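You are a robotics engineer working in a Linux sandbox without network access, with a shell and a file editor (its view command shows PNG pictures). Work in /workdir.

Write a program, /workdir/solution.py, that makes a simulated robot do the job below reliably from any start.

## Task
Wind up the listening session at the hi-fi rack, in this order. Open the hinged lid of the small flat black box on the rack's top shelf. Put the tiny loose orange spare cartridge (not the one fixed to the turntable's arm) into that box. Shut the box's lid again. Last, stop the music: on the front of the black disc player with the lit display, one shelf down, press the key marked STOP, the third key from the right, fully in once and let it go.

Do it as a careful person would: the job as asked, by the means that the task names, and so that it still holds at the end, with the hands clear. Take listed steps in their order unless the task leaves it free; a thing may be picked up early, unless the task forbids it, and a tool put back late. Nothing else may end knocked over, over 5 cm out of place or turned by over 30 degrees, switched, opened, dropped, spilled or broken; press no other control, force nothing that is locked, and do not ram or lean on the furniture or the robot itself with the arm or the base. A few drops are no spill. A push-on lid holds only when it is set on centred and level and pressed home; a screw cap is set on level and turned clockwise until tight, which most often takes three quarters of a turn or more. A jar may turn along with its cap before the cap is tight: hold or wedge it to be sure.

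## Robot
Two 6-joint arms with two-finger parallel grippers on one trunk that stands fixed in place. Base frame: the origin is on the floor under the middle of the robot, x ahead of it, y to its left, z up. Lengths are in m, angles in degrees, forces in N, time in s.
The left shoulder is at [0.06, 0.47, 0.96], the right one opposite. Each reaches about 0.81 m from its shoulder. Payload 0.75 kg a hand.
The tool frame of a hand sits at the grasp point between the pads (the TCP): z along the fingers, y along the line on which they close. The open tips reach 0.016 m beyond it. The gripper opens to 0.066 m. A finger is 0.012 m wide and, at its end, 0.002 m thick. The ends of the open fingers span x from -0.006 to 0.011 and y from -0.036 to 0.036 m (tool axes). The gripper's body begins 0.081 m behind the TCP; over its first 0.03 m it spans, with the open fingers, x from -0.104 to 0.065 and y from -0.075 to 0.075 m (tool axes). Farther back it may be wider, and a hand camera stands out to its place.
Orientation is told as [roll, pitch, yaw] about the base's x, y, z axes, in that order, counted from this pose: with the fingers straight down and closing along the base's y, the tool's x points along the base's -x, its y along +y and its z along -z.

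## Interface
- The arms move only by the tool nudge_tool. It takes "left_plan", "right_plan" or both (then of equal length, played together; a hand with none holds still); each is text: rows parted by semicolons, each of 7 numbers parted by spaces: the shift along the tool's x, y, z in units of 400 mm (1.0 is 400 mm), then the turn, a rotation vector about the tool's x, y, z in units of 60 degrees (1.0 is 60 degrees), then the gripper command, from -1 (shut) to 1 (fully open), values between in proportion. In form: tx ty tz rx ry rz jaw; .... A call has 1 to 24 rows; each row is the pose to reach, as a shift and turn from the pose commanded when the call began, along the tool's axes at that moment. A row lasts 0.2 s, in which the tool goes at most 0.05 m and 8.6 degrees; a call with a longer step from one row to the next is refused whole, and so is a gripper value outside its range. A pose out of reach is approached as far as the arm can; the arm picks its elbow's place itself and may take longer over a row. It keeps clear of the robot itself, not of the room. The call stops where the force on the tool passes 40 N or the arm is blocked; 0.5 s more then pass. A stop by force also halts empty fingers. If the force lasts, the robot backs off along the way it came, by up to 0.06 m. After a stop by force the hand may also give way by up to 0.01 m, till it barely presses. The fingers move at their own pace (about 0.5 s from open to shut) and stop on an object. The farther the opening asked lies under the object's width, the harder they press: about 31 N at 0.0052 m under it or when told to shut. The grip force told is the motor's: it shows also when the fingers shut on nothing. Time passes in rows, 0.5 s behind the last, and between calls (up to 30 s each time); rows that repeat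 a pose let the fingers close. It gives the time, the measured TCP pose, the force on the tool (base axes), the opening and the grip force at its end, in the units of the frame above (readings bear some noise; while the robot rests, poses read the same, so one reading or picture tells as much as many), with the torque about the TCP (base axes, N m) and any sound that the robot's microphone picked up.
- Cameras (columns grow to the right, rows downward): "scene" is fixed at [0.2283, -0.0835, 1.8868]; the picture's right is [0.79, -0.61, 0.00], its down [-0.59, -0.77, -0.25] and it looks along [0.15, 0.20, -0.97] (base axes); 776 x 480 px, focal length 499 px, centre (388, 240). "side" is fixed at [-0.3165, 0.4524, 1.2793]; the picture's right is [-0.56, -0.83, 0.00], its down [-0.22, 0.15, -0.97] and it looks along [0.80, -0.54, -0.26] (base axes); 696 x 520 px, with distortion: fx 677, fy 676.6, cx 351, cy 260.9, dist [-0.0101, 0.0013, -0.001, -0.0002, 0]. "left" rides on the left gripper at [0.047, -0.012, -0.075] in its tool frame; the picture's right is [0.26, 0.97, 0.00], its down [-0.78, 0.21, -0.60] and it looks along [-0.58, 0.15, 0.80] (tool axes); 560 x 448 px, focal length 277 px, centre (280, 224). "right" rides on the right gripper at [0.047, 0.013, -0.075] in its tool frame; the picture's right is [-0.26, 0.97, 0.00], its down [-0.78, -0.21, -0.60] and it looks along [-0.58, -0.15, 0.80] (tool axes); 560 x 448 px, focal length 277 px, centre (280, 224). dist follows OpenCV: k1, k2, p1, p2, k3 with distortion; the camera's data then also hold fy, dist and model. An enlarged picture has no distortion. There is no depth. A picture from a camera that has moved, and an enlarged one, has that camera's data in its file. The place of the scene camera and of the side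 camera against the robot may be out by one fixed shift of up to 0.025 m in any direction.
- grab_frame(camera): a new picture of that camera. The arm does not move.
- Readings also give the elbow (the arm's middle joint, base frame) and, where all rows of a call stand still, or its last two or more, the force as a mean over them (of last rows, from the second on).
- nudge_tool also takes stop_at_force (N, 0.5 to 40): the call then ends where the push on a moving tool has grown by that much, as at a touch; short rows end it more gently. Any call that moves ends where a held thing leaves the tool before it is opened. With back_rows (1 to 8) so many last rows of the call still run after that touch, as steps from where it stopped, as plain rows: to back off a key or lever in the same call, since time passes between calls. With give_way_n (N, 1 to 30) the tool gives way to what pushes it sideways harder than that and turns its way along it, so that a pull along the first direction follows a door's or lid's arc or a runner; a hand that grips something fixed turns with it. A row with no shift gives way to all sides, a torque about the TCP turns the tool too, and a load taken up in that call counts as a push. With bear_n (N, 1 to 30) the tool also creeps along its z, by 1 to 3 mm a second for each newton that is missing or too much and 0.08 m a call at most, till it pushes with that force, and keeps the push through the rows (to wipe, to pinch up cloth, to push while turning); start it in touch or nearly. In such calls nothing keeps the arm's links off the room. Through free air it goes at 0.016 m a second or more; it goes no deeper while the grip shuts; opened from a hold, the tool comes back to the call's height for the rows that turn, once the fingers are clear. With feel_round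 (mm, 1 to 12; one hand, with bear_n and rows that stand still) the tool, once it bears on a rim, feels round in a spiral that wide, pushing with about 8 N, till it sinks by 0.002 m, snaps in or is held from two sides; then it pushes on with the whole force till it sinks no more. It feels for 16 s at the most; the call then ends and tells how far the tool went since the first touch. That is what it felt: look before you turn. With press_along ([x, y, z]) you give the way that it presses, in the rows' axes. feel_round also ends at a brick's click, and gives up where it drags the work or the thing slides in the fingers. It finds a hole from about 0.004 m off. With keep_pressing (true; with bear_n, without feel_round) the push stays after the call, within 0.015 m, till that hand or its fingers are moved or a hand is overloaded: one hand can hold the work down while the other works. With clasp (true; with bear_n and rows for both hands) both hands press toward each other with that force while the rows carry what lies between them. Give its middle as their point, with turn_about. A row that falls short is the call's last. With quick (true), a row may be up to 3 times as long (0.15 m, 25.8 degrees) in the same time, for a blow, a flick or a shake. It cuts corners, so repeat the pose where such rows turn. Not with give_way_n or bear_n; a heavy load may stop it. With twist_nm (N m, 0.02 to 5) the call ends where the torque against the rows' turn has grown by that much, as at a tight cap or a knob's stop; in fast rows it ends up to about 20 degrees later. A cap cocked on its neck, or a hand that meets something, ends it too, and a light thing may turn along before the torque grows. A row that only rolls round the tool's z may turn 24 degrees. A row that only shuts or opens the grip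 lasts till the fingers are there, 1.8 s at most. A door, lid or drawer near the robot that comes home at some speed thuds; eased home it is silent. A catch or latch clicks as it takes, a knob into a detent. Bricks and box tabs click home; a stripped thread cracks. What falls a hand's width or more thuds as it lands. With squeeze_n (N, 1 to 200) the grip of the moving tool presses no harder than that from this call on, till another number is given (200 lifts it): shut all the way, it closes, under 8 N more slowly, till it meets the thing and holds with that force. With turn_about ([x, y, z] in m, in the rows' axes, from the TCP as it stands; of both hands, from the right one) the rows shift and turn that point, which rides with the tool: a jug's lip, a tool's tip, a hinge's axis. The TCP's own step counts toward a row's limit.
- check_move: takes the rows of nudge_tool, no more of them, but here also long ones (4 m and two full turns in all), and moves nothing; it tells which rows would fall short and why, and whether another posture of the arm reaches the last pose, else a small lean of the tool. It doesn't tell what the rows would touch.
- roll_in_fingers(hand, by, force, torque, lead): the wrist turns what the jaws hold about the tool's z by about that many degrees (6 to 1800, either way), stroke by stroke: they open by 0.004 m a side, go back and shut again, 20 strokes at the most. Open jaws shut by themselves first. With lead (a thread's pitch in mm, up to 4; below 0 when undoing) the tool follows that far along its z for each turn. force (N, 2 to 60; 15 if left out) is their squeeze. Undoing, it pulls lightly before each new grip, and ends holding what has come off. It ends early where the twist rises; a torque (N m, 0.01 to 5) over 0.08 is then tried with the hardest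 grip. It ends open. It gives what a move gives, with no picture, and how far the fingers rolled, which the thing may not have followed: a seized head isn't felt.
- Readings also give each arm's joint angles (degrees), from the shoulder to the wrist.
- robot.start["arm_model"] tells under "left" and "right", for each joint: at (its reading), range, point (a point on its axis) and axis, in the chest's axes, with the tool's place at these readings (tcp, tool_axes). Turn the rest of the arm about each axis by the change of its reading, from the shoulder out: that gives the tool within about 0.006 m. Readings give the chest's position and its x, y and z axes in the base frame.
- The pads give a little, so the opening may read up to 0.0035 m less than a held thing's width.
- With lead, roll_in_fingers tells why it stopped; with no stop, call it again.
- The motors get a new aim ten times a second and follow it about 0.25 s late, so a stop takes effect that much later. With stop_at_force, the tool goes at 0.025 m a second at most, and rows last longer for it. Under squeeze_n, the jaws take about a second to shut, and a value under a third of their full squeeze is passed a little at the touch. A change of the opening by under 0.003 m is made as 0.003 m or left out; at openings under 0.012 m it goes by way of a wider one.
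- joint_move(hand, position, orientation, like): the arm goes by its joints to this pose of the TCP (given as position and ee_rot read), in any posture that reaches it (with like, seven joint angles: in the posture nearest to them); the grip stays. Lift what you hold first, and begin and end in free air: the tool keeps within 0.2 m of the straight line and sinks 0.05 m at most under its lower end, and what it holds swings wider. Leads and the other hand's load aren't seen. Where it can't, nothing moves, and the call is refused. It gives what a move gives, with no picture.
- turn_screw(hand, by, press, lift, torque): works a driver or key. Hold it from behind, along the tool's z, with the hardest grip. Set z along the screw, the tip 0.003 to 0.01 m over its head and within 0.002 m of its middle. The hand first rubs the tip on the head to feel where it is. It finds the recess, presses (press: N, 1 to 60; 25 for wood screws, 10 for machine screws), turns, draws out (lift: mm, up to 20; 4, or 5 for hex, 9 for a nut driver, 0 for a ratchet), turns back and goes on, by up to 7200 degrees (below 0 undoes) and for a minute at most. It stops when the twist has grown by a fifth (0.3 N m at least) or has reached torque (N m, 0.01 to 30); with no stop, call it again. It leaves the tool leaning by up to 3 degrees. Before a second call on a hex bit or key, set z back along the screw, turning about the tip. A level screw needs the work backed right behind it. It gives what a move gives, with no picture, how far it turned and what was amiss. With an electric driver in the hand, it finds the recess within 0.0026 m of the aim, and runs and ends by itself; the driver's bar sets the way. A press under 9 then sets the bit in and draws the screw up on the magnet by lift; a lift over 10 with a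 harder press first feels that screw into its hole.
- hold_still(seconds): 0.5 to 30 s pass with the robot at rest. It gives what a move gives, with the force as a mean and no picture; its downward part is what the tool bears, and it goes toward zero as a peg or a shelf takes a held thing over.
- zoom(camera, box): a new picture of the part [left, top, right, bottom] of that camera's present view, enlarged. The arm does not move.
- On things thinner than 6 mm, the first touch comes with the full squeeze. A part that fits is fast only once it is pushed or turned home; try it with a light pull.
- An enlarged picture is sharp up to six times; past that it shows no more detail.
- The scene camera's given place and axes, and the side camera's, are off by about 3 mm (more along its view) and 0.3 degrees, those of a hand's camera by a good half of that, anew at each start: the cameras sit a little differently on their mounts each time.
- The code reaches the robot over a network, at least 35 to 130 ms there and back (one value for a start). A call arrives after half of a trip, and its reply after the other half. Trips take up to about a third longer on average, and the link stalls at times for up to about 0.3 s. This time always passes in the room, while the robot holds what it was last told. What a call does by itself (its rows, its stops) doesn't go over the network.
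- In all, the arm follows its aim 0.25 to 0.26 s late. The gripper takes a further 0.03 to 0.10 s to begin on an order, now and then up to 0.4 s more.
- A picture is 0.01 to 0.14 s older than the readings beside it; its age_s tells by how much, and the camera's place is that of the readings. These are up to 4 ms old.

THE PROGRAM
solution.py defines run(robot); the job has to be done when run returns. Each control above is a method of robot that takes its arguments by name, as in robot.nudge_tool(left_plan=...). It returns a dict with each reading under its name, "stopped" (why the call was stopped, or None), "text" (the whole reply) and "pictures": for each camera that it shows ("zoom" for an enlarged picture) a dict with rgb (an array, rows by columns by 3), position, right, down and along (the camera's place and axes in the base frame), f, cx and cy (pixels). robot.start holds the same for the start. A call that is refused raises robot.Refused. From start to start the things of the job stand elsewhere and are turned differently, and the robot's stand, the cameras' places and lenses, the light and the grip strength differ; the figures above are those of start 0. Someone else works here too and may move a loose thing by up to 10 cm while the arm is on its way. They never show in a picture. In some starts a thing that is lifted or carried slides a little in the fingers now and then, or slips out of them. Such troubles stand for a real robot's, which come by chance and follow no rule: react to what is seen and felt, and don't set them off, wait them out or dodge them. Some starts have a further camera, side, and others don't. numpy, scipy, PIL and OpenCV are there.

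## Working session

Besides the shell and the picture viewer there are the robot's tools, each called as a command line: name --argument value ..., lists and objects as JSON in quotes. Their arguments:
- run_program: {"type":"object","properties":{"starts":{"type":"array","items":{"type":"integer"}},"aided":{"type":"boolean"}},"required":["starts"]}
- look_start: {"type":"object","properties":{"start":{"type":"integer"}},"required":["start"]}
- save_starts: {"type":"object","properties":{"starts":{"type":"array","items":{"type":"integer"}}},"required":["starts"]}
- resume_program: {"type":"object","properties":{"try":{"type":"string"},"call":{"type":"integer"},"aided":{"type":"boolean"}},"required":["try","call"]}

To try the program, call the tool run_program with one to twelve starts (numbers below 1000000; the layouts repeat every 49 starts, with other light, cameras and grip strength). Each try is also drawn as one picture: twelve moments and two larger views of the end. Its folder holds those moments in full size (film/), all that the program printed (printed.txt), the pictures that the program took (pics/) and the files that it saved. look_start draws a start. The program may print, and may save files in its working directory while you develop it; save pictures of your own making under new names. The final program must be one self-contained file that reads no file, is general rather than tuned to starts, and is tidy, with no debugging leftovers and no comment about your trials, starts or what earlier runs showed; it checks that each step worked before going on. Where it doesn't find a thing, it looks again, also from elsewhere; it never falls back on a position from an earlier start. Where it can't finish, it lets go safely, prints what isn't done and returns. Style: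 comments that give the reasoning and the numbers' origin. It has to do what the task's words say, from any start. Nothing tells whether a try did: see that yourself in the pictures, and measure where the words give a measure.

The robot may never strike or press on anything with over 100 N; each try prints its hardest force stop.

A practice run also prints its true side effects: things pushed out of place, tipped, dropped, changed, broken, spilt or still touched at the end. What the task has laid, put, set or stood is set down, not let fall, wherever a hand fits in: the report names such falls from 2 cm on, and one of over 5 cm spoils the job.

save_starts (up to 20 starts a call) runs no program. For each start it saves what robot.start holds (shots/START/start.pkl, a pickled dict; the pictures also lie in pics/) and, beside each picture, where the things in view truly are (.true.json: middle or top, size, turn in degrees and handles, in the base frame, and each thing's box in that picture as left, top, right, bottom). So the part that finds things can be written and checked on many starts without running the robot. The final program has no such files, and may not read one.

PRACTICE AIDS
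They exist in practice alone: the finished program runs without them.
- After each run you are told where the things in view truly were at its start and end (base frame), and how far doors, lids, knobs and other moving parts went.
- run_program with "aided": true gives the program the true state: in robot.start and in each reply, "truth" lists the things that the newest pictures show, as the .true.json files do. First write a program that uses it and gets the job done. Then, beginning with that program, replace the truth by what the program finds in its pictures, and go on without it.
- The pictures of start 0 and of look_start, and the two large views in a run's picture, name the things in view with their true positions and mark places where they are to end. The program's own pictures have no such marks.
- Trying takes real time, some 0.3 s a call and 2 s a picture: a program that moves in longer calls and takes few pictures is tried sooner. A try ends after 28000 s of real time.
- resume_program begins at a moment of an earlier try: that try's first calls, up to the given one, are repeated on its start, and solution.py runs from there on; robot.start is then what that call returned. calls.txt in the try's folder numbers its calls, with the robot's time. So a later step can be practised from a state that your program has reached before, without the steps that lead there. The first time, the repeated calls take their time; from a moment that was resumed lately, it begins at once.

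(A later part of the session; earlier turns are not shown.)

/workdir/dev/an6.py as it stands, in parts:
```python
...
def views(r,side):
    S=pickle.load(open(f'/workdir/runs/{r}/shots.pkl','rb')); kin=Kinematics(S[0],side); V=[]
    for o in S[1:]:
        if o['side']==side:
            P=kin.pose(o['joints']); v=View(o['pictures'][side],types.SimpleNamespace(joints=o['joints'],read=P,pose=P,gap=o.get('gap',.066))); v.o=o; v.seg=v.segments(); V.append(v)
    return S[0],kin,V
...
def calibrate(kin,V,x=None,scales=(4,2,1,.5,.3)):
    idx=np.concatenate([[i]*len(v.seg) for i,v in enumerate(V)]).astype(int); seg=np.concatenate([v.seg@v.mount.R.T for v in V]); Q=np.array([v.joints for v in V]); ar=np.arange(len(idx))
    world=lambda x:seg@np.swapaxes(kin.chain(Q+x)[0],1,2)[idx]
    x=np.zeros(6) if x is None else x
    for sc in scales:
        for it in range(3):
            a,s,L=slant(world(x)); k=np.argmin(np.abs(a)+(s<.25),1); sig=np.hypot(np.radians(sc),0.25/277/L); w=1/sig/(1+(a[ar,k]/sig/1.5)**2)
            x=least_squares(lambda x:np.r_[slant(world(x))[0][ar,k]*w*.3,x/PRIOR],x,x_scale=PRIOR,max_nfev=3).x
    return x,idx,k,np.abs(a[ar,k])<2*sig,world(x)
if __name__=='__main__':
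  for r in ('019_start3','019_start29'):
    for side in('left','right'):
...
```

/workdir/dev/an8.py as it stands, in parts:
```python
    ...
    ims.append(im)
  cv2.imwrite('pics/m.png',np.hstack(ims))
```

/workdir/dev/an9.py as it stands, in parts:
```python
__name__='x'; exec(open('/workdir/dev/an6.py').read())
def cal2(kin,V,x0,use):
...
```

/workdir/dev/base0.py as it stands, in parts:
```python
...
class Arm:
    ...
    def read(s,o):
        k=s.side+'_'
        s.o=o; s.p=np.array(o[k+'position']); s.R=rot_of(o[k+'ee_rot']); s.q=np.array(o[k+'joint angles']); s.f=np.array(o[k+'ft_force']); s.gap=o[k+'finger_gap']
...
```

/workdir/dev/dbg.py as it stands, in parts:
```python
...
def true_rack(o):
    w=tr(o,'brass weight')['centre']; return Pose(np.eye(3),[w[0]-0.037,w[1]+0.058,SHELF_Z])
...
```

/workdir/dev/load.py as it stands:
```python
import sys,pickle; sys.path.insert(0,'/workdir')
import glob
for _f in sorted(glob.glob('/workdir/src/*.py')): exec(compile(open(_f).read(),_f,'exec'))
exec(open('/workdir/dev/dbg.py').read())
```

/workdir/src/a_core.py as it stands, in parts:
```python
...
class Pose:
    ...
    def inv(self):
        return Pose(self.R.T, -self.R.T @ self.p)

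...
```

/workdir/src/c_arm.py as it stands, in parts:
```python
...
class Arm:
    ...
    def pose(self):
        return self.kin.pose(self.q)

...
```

```bash
cd /workdir; sed -i 's/\*w\*\.3,x\/PRIOR/*w*.8,x\/PRIOR/' dev/an6.py; cat > dev/an10.py <<'E'
__name__='x'; exec(open('/workdir/dev/an6.py').read())
res=.0005
def vote(ax,u0,u1,z0,z1,sets):
    U,W=np.meshgrid(np.arange(u0,u1,res),np.arange(z1,z0,-res)); acc=np.zeros(U.shape); o=1-ax
    for K,kin,V,x,idx,k,ok,wd in sets:
        for i,v in enumerate(V):
            c=K.inv()@(kin.pose(v.joints+x)@v.mount).p; one=np.zeros(U.shape)
            for s in wd[(idx==i)&(k==ax)&ok]:
                m=s.sum(0); d=np.array([m[o],m[2]]); d/=np.linalg.norm(d); L=np.linalg.norm(s[0]-s[1])
                t=(U-c[o])*d[0]+(W-c[2])*d[1]; e=(U-c[o])*d[1]-(W-c[2])*d[0]
                along=c[ax]+t*m[ax]/np.hypot(m[o],m[2]); inside=(along>-.05)&(along<.42) if ax==0 else (along>-.5)&(along<.02)
                one+=min(L,.5)*np.exp(-.5*(e/.0008)**2)*(t>0)*inside
            acc+=np.minimum(one,.5)
    im=cv2.applyColorMap((255*acc/acc.max()).astype(np.uint8),cv2.COLORMAP_INFERNO)
    mx=(acc==cv2.dilate(acc,np.ones((9,9))))&(acc>.4*acc.max())
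    print('axis',ax,sorted([(round(U[a,b]*1e3,1),round(W[a,b]*1e3,1),round(acc[a,b],1)) for a,b in zip(*np.nonzero(mx))],key=lambda t:-t[2])[:22].__repr__().replace('np.float64',''))
    for u in np.arange(-.1,.15,.02):
        for z in np.arange(-.3,.2,.02): cv2.circle(im,(int(round((u-u0)/res)),int(round((z1-z)/res))),1,(0,255,0) if abs(u)>1e-4 and abs(z)>1e-4 else (255,255,255),-1)
    return im
sets=[]
for r in ('019_start3','019_start29'):
    for side in('left','right'):
        st,kin,V=views(r,side); c=calibrate(kin,V); sets.append((true_rack(st),kin,V,*c)); print(np.degrees(c[0]).round(2))
ims=[vote(0,-.06,.13,-.05,.18,[s]) for s in sets[::2]]+[vote(1,-.06,.13,-.05,.18,[s]) for s in sets[::2]]
cv2.imwrite('pics/m.png',np.hstack(ims))
E
python3 dev/an10.py
```

```text
[-0.06  0.1   0.1   0.07 -2.2  -3.39]
[-0.54 -0.2  -0.2   1.38 -0.28 -1.26]
[-1.31 -0.15 -0.15  3.94  0.63  6.93]
[ 0.11  0.07  0.07 -0.27 -1.73 -4.84]
axis 0 [((-2.0), (76.5), (6.5)), ((102.5), (-21.5), (5.2)), ((-8.0), (156.0), (4.3)), ((100.5), (-9.0), (4.3)), ((105.5), (-17.0), (4.2)), ((103.0), (-5.5), (4.1)), ((4.5), (78.5), (3.9)), ((-11.0), (156.5), (3.8)), ((13.5), (29.5), (3.8)), ((86.5), (28.0), (3.3)), ((17.5), (82.5), (3.1)), ((95.0), (-24.0), (3.0)), ((-28.5), (67.5), (2.8)), ((75.0), (144.5), (2.7)), ((-8.5), (78.5), (2.7))]
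axis 0 [((100.5), (-15.0), (5.1)), ((-4.0), (79.5), (4.7)), ((98.0), (-4.0), (4.5)), ((-9.5), (157.5), (3.5)), ((82.0), (31.0), (3.3)), ((-13.5), (75.5), (3.1)), ((96.5), (4.0), (2.9)), ((85.5), (36.0), (2.8)), ((103.5), (5.5), (2.7)), ((90.0), (-20.0), (2.7)), ((85.5), (-20.5), (2.7)), ((4.0), (155.0), (2.6)), ((129.5), (37.5), (2.5)), ((11.0), (34.0), (2.4)), ((107.5), (-1.5), (2.4)), ((-12.0), (80.5), (2.3)), ((-36.0), (67.0), (2.3)), ((8.5), (155.0), (2.2)), ((70.0), (148.0), (2.2)), ((76.5), (113.0), (2.2)), ((89.5), (42.5), (2.2)), ((96.0), (8.5), (2.2))]
axis 1 [((5.5), (77.5), (3.0)), ((45.5), (5.0), (2.9)), ((5.5), (49.0), (2.7)), ((7.5), (30.0), (2.7)), ((16.5), (155.0), (2.2)), ((-10.5), (107.0), (2.1)), ((11.0), (76.5), (2.1)), ((22.5), (47.0), (2.1)), ((16.0), (28.0), (2.0)), ((34.5), (25.0), (2.0)), ((-30.5), (143.5), (1.9)), ((-26.5), (136.5), (1.9)), ((0.0), (87.5), (1.9)), ((37.0), (20.5), (1.9)), ((54.5), (-11.0), (1.9)), ((-23.0), (106.5), (1.8)), ((38.5), (18.0), (1.8)), ((24.5), (11.5), (1.8)), ((40.0), (7.0), (1.8)), ((53.5), (2.5), (1.8)), ((51.5), (-6.0), (1.8)), ((-35.0), (151.5), (1.7))]
axis 1 [((-0.5), (78.5), (2.5)), ((40.0), (6.5), (2.5)), ((11.0), (155.5), (2.1)), ((8.5), (154.0), (2.1)), ((1.5), (32.0), (2.0)), ((29.5), (25.0), (1.8)), ((-30.0), (136.0), (1.7)), ((-55.0), (124.5), (1.6)), ((30.0), (10.0), (1.6)), ((46.5), (4.5), (1.6)), ((-45.0), (129.0), (1.5)), ((-10.5), (98.5), (1.5)), ((16.5), (49.0), (1.5)), ((-20.5), (36.0), (1.5)), ((-27.0), (137.5), (1.4)), ((-33.0), (135.0), (1.4)), ((-3.5), (85.5), (1.4)), ((6.5), (76.5), (1.4)), ((8.0), (65.5), (1.4)), ((15.0), (14.0), (1.4)), ((-14.5), (105.0), (1.3)), ((-7.0), (92.0), (1.3))]
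```

View /workdir/pics/m.png

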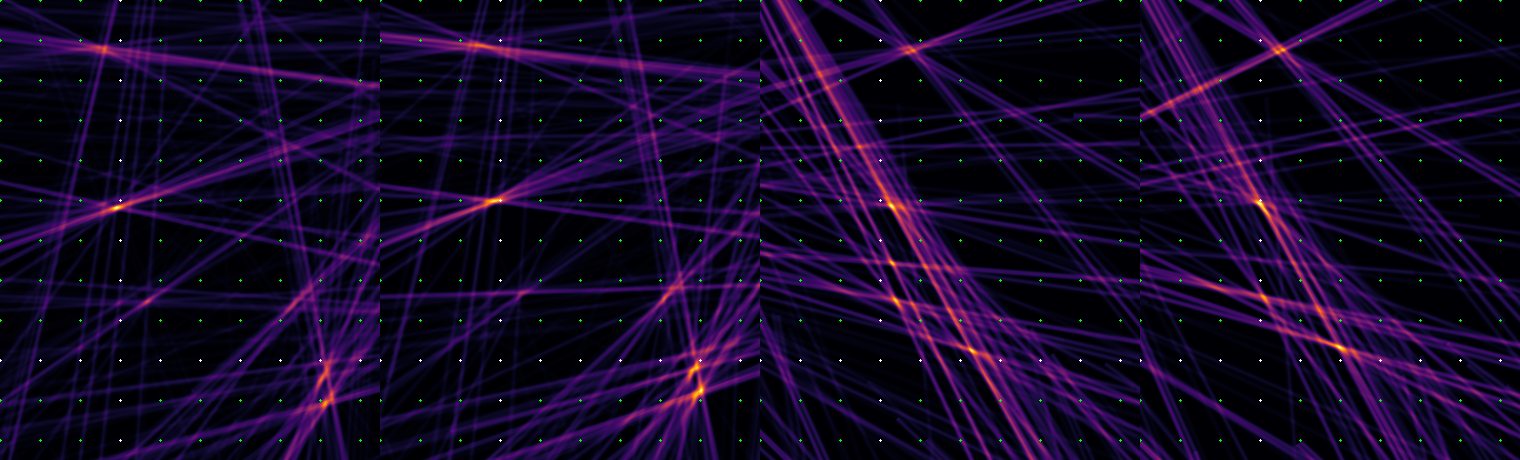

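```bash
cd /workdir; ls; ls src dev; cat src/a_core.py src/b_room.py
```

```text
dev
lib_dev.py
pics
runs
shots
solution.py
src
start0
dev:
aid.py
an1.py
an10.py
an2.py
an3.py
an4.py
an5.py
an6.py
an7.py
an8.py
an9.py
base0.py
dbg.py
e1.py
e10.py
e11.py
e2.py
e3.py
e4.py
e5.py
e6.py
e7.py
e8.py
e9.py
fake.py
label.txt
label_hi.npy
load.py
mont.py
p1.py
rect.py
vis0.py

src:
a_core.py
b_room.py
c_arm.py
d_view.py
import cv2
import numpy as np
from scipy.optimize import least_squares
from scipy.spatial.transform import Rotation

# ---------------------------------------------------------------- geometry

X, Y, Z = np.eye(3)
FINGERS_DOWN = np.diag([-1.0, 1.0, -1.0])    # the tool's axes at roll = pitch = yaw = 0


class Failed(Exception):
    """A step could not be done."""


def turn(vector):
    return Rotation.from_rotvec(vector).as_matrix()


def turn_vector(matrix):
    return Rotation.from_matrix(matrix).as_rotvec()


def yawed(degrees):
    return turn(Z * np.radians(degrees))


def wrap(degrees):
    return (degrees + 180) % 360 - 180


def aim(heading, dip, roll=0):
    """Tool axes with the fingers on this heading and dipped this far under level.

    At roll 0 the fingers close sideways and the hand camera is under them.
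    """
    return yawed(heading) @ turn(Y * np.radians(dip - 90)) @ FINGERS_DOWN @ yawed(roll)


def nearest_rotation(matrix):
    u, _, v = np.linalg.svd(matrix)
    return u @ v


class Pose:
    """Axes R and origin p; pose @ x carries points or poses out of this frame."""

    def __init__(self, R, p):
        self.R, self.p = np.array(R, float), np.array(p, float)

    def __matmul__(self, other):
        if isinstance(other, Pose):
            return Pose(self.R @ other.R, self.R @ other.p + self.p)
        return np.asarray(other, float) @ self.R.T + self.p

    def inv(self):
        return Pose(self.R.T, -self.R.T @ self.p)

    def shifted(self, by):
        return Pose(self.R, self.p + by)

    def toward(self, other, share):
        step = turn_vector(self.R.T @ other.R) * share
        return Pose(self.R @ turn(step), self.p + (other.p - self.p) * share)

    def apart(self, other):
        """Distance (m) and angle (degrees) to another pose."""
        angle = np.linalg.norm(turn_vector(self.R.T @ other.R))
        return np.linalg.norm(other.p - self.p), np.degrees(angle)

    @property
    def yaw(self):
        return np.degrees(np.arctan2(self.R[1, 0], self.R[0, 0]))


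def with_point_at(place, R, point):
    """The tool pose with axes R that has this point of the tool at that place."""
    return Pose(R, np.asarray(place, float) - R @ point)


class Kinematics:
    """The six turning joints of one arm, from robot.start["arm_model"]."""

    def __init__(self, start, side):
        model = start["arm_model"][side]
        self.used = np.flatnonzero(np.linalg.norm(model["axis"], axis=1) > 0.5)
        chest = Pose(nearest_rotation(np.array(start["chest axes"]).T), start["chest position"])
        self.zero = np.radians(model["at"])[self.used]
        self.low, self.high = np.radians(model["range"])[self.used].T
        self.point = chest @ np.array(model["point"])[self.used]
        axis = np.array(model["axis"])[self.used] @ chest.R.T
        self.axis = axis / np.linalg.norm(axis, axis=1, keepdims=True)
        self.cross = np.array([np.cross(np.eye(3), a) for a in self.axis])
        self.tool = chest @ Pose(nearest_rotation(np.array(model["tool_axes"]).T), model["tcp"])

    def chain(self, q):
        """Tool axes, tool place, joint places and joint axes for joint angles (..., 6)."""
        angle = (np.asarray(q) - self.zero)[..., None, None]
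        steps = np.eye(3) + np.sin(angle) * self.cross + (1 - np.cos(angle)) * (self.cross @ self.cross)
        R, place, places, axes = np.eye(3), self.point[0], [], []
        for i, end in enumerate([*self.point[1:], self.tool.p]):
            R = R @ steps[..., i, :, :]
            places.append(np.broadcast_to(place, R.shape[:-1]))
            axes.append(R @ self.axis[i])
            place = place + R @ (end - self.point[i])
        return R @ self.tool.R, place, np.stack(places, -2), np.stack(axes, -2)

    def pose(self, q):
        return Pose(*self.chain(q)[:2])

    def solve(self, pose, q):
        """Joint angles for a pose, by damped Newton steps from q; None if there are none."""
        for _ in range(40):
            R, p, places, axes = self.chain(q)
            error = np.r_[pose.p - p, turn_vector(pose.R @ R.T)]
            if np.abs(error).max() < 1e-5:
                return q
            jacobian = np.c_[np.cross(axes, p - places), axes].T
            step = jacobian.T @ np.linalg.solve(jacobian @ jacobian.T + 1e-6 * np.eye(6), error)
            q = q + step * min(1, 0.4 / np.abs(step).max())
        return None


# ---------------------------------------------------------------- the hand and the room
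# All sizes were measured in camera pictures. The rack's frame has its origin on the top
# shelf under the turntable's front left corner, x toward the wall and y to the left.

SHELF_Z = 0.886            # the top shelf over the floor
SHELF_LEFT = 0.108         # its left edge
SHELF_RIGHT = -0.586
COVER_Z = 0.155            # top of the turntable's clear cover
OPEN = 0.066               # the gripper's full opening
TIP_Z = 0.016              # fingertips beyond the TCP


def shelf_front(y):
    """x of the shelves' hollow front edge."""
    return np.interp(np.abs(y + 0.24), [0, 0.10, 0.20, 0.25, 0.30, 0.35],
                     [-0.033, -0.038, -0.057, -0.077, -0.102, -0.102])


def cuboid_points(low, high, pitch=0.015):
    grid = np.meshgrid(*[np.linspace(a, b, int(np.ceil((b - a) / pitch)) + 1)
                         for a, b in zip(low, high)], indexing="ij")
    points = np.stack(grid, -1).reshape(-1, 3)
    return points[(np.isclose(points, low) | np.isclose(points, high)).any(1)]


def finger_points(side, gap):
    """Outline of a finger: 13 x 2 mm at its tip, tapering out to 57 x 27 mm at its root."""
    return np.array([[x, side * (gap / 2 + y), TIP_Z - back]
                     for back in np.linspace(0, 0.066, 7)
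                     for x in (-0.005 - 0.47 * back, 0.008 + 0.2 * back)
                     for y in (0, 0.002 + 0.38 * back)])


HAND_BODY = np.vstack([
    cuboid_points((-0.033, -0.075, -0.110), (0.015, 0.075, -0.062)),    # finger rails
    cuboid_points((-0.104, -0.022, -0.140), (-0.033, 0.022, -0.085)),   # bracket on the back
    cuboid_points((0.035, -0.026, -0.095), (0.066, 0.026, -0.064)),     # hand camera
    cuboid_points((-0.032, -0.035, -0.225), (0.032, 0.035, -0.110), 0.025)])    # motor and wrist


def cuboid_distance(points, low, high):
    outside = np.maximum(np.subtract(low, points), np.subtract(points, high))
    return np.linalg.norm(np.maximum(outside, 0), axis=-1) + np.minimum(outside.max(-1), 0)


class Room:
    """What the arms have to keep clear of."""

    def __init__(self, rack):
        self.rack = rack
        self.loose = {}    # name: (pose, low corner, high corner) of things that move

    def distance(self, points, ignore=()):
        local = self.rack.inv() @ points
        x, y, z = np.moveaxis(local, -1, 0)
        plan = np.maximum(shelf_front(y) - x, np.maximum(y - SHELF_LEFT, SHELF_RIGHT - y))
        level = np.minimum(np.abs(z + 0.013) - 0.013, z + 0.225)    # top shelf; all from the next down
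        parts = {
            "shelf": np.hypot(np.maximum(plan, 0), np.maximum(level, 0)) + np.minimum(np.maximum(plan, level), 0),
            "pillars": np.hypot(np.hypot(x + 0.055, np.abs(y + 0.24) - 0.30), np.maximum(z + 0.04, 0)) - 0.036,
            "turntable": cuboid_distance(local, (0, -0.48, 0), (0.40, 0, COVER_Z)),
            "player": cuboid_distance(local, (0.018, -0.46, -0.23), (0.36, -0.02, -0.118)),
            "left speaker": cuboid_distance(local, (-0.12, 0.58, -1), (0.4, 1.1, 0.25)),
            "right speaker": cuboid_distance(local, (-0.07, -1.3, -1), (0.4, -0.86, 0.11)),
            "robot's table": cuboid_distance(points, (-1, -0.6, 0), (0.18, 0.6, 0.833))}
        for name, (pose, low, high) in self.loose.items():
            parts[name] = cuboid_distance(pose.inv() @ points, low, high)
        return np.min([d for name, d in parts.items() if name not in ignore], axis=0)
```

```bash
cd /workdir; cat src/c_arm.py src/d_view.py
```

```text
# ---------------------------------------------------------------- moving an arm

# A joint comes to rest short of its aim by its sag and by its friction, the latter against the
# way it last moved (degrees, from commands against readings). Aiming that much further cancels it.
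SAG = np.radians([0, -1.1, -0.37, 0, 0, 0])
FRICTION = np.radians([0.16, 0.95, 0.43, 0.2, 0.25, 0.15])
FREE_AIR = 0.025    # clearance on the way from one place to another


class Arm:
    """One arm. Poses are true ones: the joint readings plus the offsets found by its camera."""

    def __init__(self, robot, side, room):
        self.robot, self.side, self.room = robot, side, room
        self.kin = Kinematics(robot.start, side)
        self.offset = np.zeros(6)
        self.jaw = OPEN
        self.other = None
        self.random = np.random.default_rng(0)
        self.take(robot.start)
        # Rows count from the commanded pose, which no reading tells: set it once.
        self.commanded = self.read.shifted(Z * 0.01)
        angles = Rotation.from_matrix(self.commanded.R @ FINGERS_DOWN).as_euler("xyz", degrees=True)
        self.take(robot.joint_move(hand=side, position=self.commanded.p.tolist(), orientation=angles.tolist(),
                                   like=list(robot.start[side + "_joint angles"])))

    def take(self, reply):
        self.reply = reply
        R = Rotation.from_euler("xyz", reply[self.side + "_ee_rot"], degrees=True).as_matrix()
        self.read = Pose(R @ FINGERS_DOWN, reply[self.side + "_position"])
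        rough = np.radians(reply[self.side + "_joint angles"])[self.kin.used]
        fine = self.kin.solve(self.read, rough)    # the pose is told more finely than the angles
        self.joints = rough if fine is None or np.abs(fine - rough).max() > 0.02 else fine
        self.gap = reply[self.side + "_finger_gap"]

    @property
    def q(self):
        return self.joints + self.offset

    @property
    def pose(self):
        return self.kin.pose(self.q)

    def clearance(self, q, gap=OPEN, ignore=(), fingers=True):
        """Least distance of the arm from the room and from the other arm, for postures (..., 6)."""
        R, p, places, _ = self.kin.chain(q)
        hand = np.vstack([HAND_BODY] + [finger_points(side, gap) for side in (-1, 1) if fingers])
        points = np.concatenate([hand @ np.swapaxes(R, -1, -2) + p[..., None, :], link_points(places)], -2)
        radius = np.r_[np.zeros(len(hand)), np.full(points.shape[-2] - len(hand), 0.04)]
        distance = self.room.distance(points, ignore)
        if self.other:
            R, p, places, _ = self.other.kin.chain(self.other.q)
            spine = np.vstack([link_points(places), np.linspace(places[4], p, 5)])
            near = np.linalg.norm(points[..., ::5, None, :] - spine, axis=-1).min(-1) - 0.11
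            distance[..., ::5] = np.minimum(distance[..., ::5], near)
        return (distance - radius).min(-1)

    def allowed(self, q):
        """Inside the joints' ranges, the elbow bent, and away from the straight wrist, where it flips."""
        read = q - self.offset
        inside = ((read > self.kin.low + 0.06) & (read < self.kin.high - 0.06)).all(-1)
        return inside & (read[..., 2] > np.radians(14)) & (read[..., 4] > np.radians(12))

    def posture(self, pose, near=None):
        """Allowed joint angles for a pose, or None."""
        wrist = pose @ (-0.2 * Z) - self.kin.point[1]
        if np.linalg.norm(wrist) > 0.606:    # upper arm plus forearm
            return None
        base = np.arctan2(wrist[1], wrist[0])
        seeds = [self.q if near is None else near] + [[base, 0.2, 1.5, a, 1.0, -a] for a in (0, 1.5, -1.5)]
        for seed in seeds:
            q = self.kin.solve(pose, np.array(seed))
            if q is not None:
                if q[4] < 0:    # the wrist's other solution
                    q = q * [1, 1, 1, 1, -1, 1] + [0, 0, 0, np.pi, 0, np.pi]
                q = (q + np.pi) % (2 * np.pi) - np.pi
                if self.allowed(q):
                    return q
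        return None

    def track(self, poses, q, step=0.02, angle=6.0):
        """Postures along straight lines from posture q through these poses, or None."""
        last, path = self.kin.pose(q), []
        for pose in poses:
            length, swing = last.apart(pose)
            count = int(max(length / step, swing / angle)) + 1
            for i in range(1, count + 1):
                before, q = q, self.kin.solve(last.toward(pose, i / count), q)
                if q is None or not self.allowed(q) or np.abs(q - before).max() > 0.5:
                    return None
                path.append(q)
            last = pose

    def slide(self, poses, step=0.02, angle=6.0, **options):
        """Move in straight lines through these poses."""
        path = self.track(poses, self.q, step, angle)
        if path is None:
            raise Failed(f"the {self.side} arm can't follow its path")
        return self.follow(path, **options)

    def route(self, goal):
        """Postures through free air to the goal: direct, or by way of one or two random ones."""
        start = self.q

        def line(a, b):
            return np.linspace(a, b, int(np.abs(b - a).max() / 0.07) + 2)[1:]

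        ends = np.minimum(self.clearance(np.array([start, goal])) - 0.003, FREE_AIR)

        def free(path):    # close to either end, as much room as there is at that end is enough
            need = np.min([room + 0.03 * np.abs(path - end).max(1) for room, end in zip(ends, (start, goal))], 0)
            inner = np.abs(path - start).max(1) > 0.15
            return self.allowed(path[inner]).all() and (self.clearance(path) >= np.minimum(need, FREE_AIR)).all()

        if free(line(start, goal)):
            return line(start, goal)
        trees = [[(start, [start])], [(goal, [goal])]]
        for attempt in range(1500):
            middle = start + (goal - start) * self.random.random()
            via = middle + self.random.normal(0, 0.15 + attempt / 1500, 6) - [0, 0.15, 0, 0, 0, 0]
            if not self.allowed(via) or self.clearance(via) < FREE_AIR:
                continue
            joined = []
            for tree in trees:
                node, way = min(tree, key=lambda item: np.abs(item[0] - via).sum())
                if free(line(node, via)):
                    tree.append((via, way + [via]))
                    joined.append(way + [via])
            if len(joined) == 2:
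                way = joined[0] + joined[1][-2::-1]
                return np.vstack([line(a, b) for a, b in zip(way, way[1:])])
        raise Failed(f"no free way for the {self.side} arm")

    def go(self, goal, **options):
        """Move through free air to a posture or a pose."""
        if isinstance(goal, Pose):
            goal = self.posture(goal)
        if goal is None:
            raise Failed(f"a pose is out of the {self.side} arm's reach")
        return self.follow(self.route(goal), **options)

    def follow(self, path, jaw=None, hold=1, **options):
        """Send postures as rows. Returns why a stop that was asked for came, else None."""
        if jaw is not None:
            self.jaw = jaw
        last = self.joints
        aimed = self.kin.solve(self.commanded, last)
        lead = SAG if aimed is None else np.clip(aimed - last, SAG - FRICTION, SAG + FRICTION)
        rows, before = [], self.commanded
        for q in np.asarray(path) - self.offset:
            moving = np.clip(np.abs(q - last) / np.radians(0.08), 0, 1)
            lead = lead + (SAG + FRICTION * np.sign(q - last) - lead) * moving
            pose, last = self.kin.pose(q + lead), q
            length, swing = before.apart(pose)
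            count = int(max(length / 0.045, swing / 8.0)) + 1    # a row's limits, with a margin
            rows += [before.toward(pose, i / count) for i in range(1, count + 1)]
            before = pose
        return self.send(rows + rows[-1:] * hold, **options)

    def send(self, rows, **options):
        for first in range(0, len(rows), 24):
            part, back = rows[first:first + 24], self.commanded.inv()
            numbers = [[*(back @ pose.p) / 0.4, *np.degrees(turn_vector(back.R @ pose.R)) / 60,
                        2 * self.jaw / OPEN - 1] for pose in part]
            plan = "; ".join(" ".join(f"{value:.5f}" for value in row) for row in numbers)
            self.take(self.robot.nudge_tool(**{self.side + "_plan": plan}, **options))
            self.commanded = part[-1]
            if self.reply["stopped"]:
                self.commanded = self.read
                return self.reply["stopped"]
        return None

    def set_jaw(self, gap, **options):
        self.jaw = gap
        return self.send([self.commanded] * 3, **options)


def link_points(places):
    """Points along the upper arm and the forearm, from the places of the joints."""
    share = np.linspace(0, 1, 9)[:, None]
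    shoulder, elbow, wrist = (places[..., None, i, :] for i in (1, 2, 4))
    return np.concatenate([shoulder + (elbow - shoulder) * share[4:], elbow + (wrist - elbow) * share[1:]], -2)


# ---------------------------------------------------------------- pictures

class View:
    """A picture with its camera. A hand camera's pose follows the arm's present offsets."""

    def __init__(self, picture, arm=None):
        self.rgb = picture["rgb"]
        self.log = np.log(self.rgb.astype(np.float32) + 12)    # evens out light and shade on black
        self.f, self.centre = picture["f"], np.array([picture["cx"], picture["cy"]])
        axes = nearest_rotation(np.array([picture["right"], picture["down"], picture["along"]]).T)
        self.camera = Pose(axes, picture["position"])
        self.free = np.ones(self.rgb.shape[:2], np.uint8)
        if arm:
            self.joints = arm.joints
            self.mount = arm.read.inv() @ self.camera
            for side in (-1, 1):
                rail = [[x, side * y, -0.066] for x in (-0.03, 0.014) for y in (arm.gap / 2, 0.075)]
                outline = self.pixels(arm.read @ np.vstack([finger_points(side, arm.gap), rail]))
                cv2.fillConvexPoly(self.free, cv2.convexHull(np.clip(outline, -5e3, 5e3).astype(np.int32)), 0)
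            self.free = cv2.erode(self.free, np.ones((9, 9), np.uint8))
            self.camera = arm.pose @ self.mount

    def pixels(self, points):
        local = self.camera.inv() @ points
        return self.centre + self.f * local[..., :2] / np.maximum(local[..., 2:], 1e-3)

    def local_rays(self, pixels):
        pixels = np.asarray(pixels, float)
        rays = np.concatenate([(pixels - self.centre) / self.f, np.ones(pixels.shape[:-1] + (1,))], -1)
        return rays / np.linalg.norm(rays, axis=-1, keepdims=True)

    def on_plane(self, pixels, value, axis=2):
        """Where the rays of these pixels meet the plane on which that coordinate has this value."""
        rays = self.local_rays(pixels) @ self.camera.R.T
        return self.camera.p + rays * (value - self.camera.p[axis]) / rays[..., axis:axis + 1]

    def sample(self, image, pixels):
        at = (np.asarray(pixels) - 0.5).astype(np.float32)
        return cv2.remap(image, at[..., 0], at[..., 1], cv2.INTER_LINEAR, borderMode=cv2.BORDER_REPLICATE)

    def shows(self, pixels):
        """Which of these pixels lie in the picture and not behind a finger."""
        at = np.clip(np.floor(pixels), -1, self.free.shape[::-1]).astype(int) + 1
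        return np.pad(self.free, 1)[at[..., 1], at[..., 0]] > 0

    def segments(self):
        """Straight edges of 25 px or more, as the rays of their two ends in the camera's frame."""
        grey = (255 * (cv2.cvtColor(self.rgb, cv2.COLOR_RGB2GRAY) / 255) ** 0.5).astype(np.uint8)
        found = cv2.createLineSegmentDetector(cv2.LSD_REFINE_STD, 0.8, 0.7, 0.8).detect(grey)[0]
        ends = np.zeros((0, 2, 2)) if found is None else found.reshape(-1, 2, 2) + 0.6
        along = ends[:, :1] + np.linspace(0, 1, 7)[:, None] * (ends[:, 1:] - ends[:, :1])
        long = np.linalg.norm(ends[:, 1] - ends[:, 0], axis=1) >= 25
        return self.local_rays(ends[long & (self.shows(along).mean(1) > 0.8)])
```

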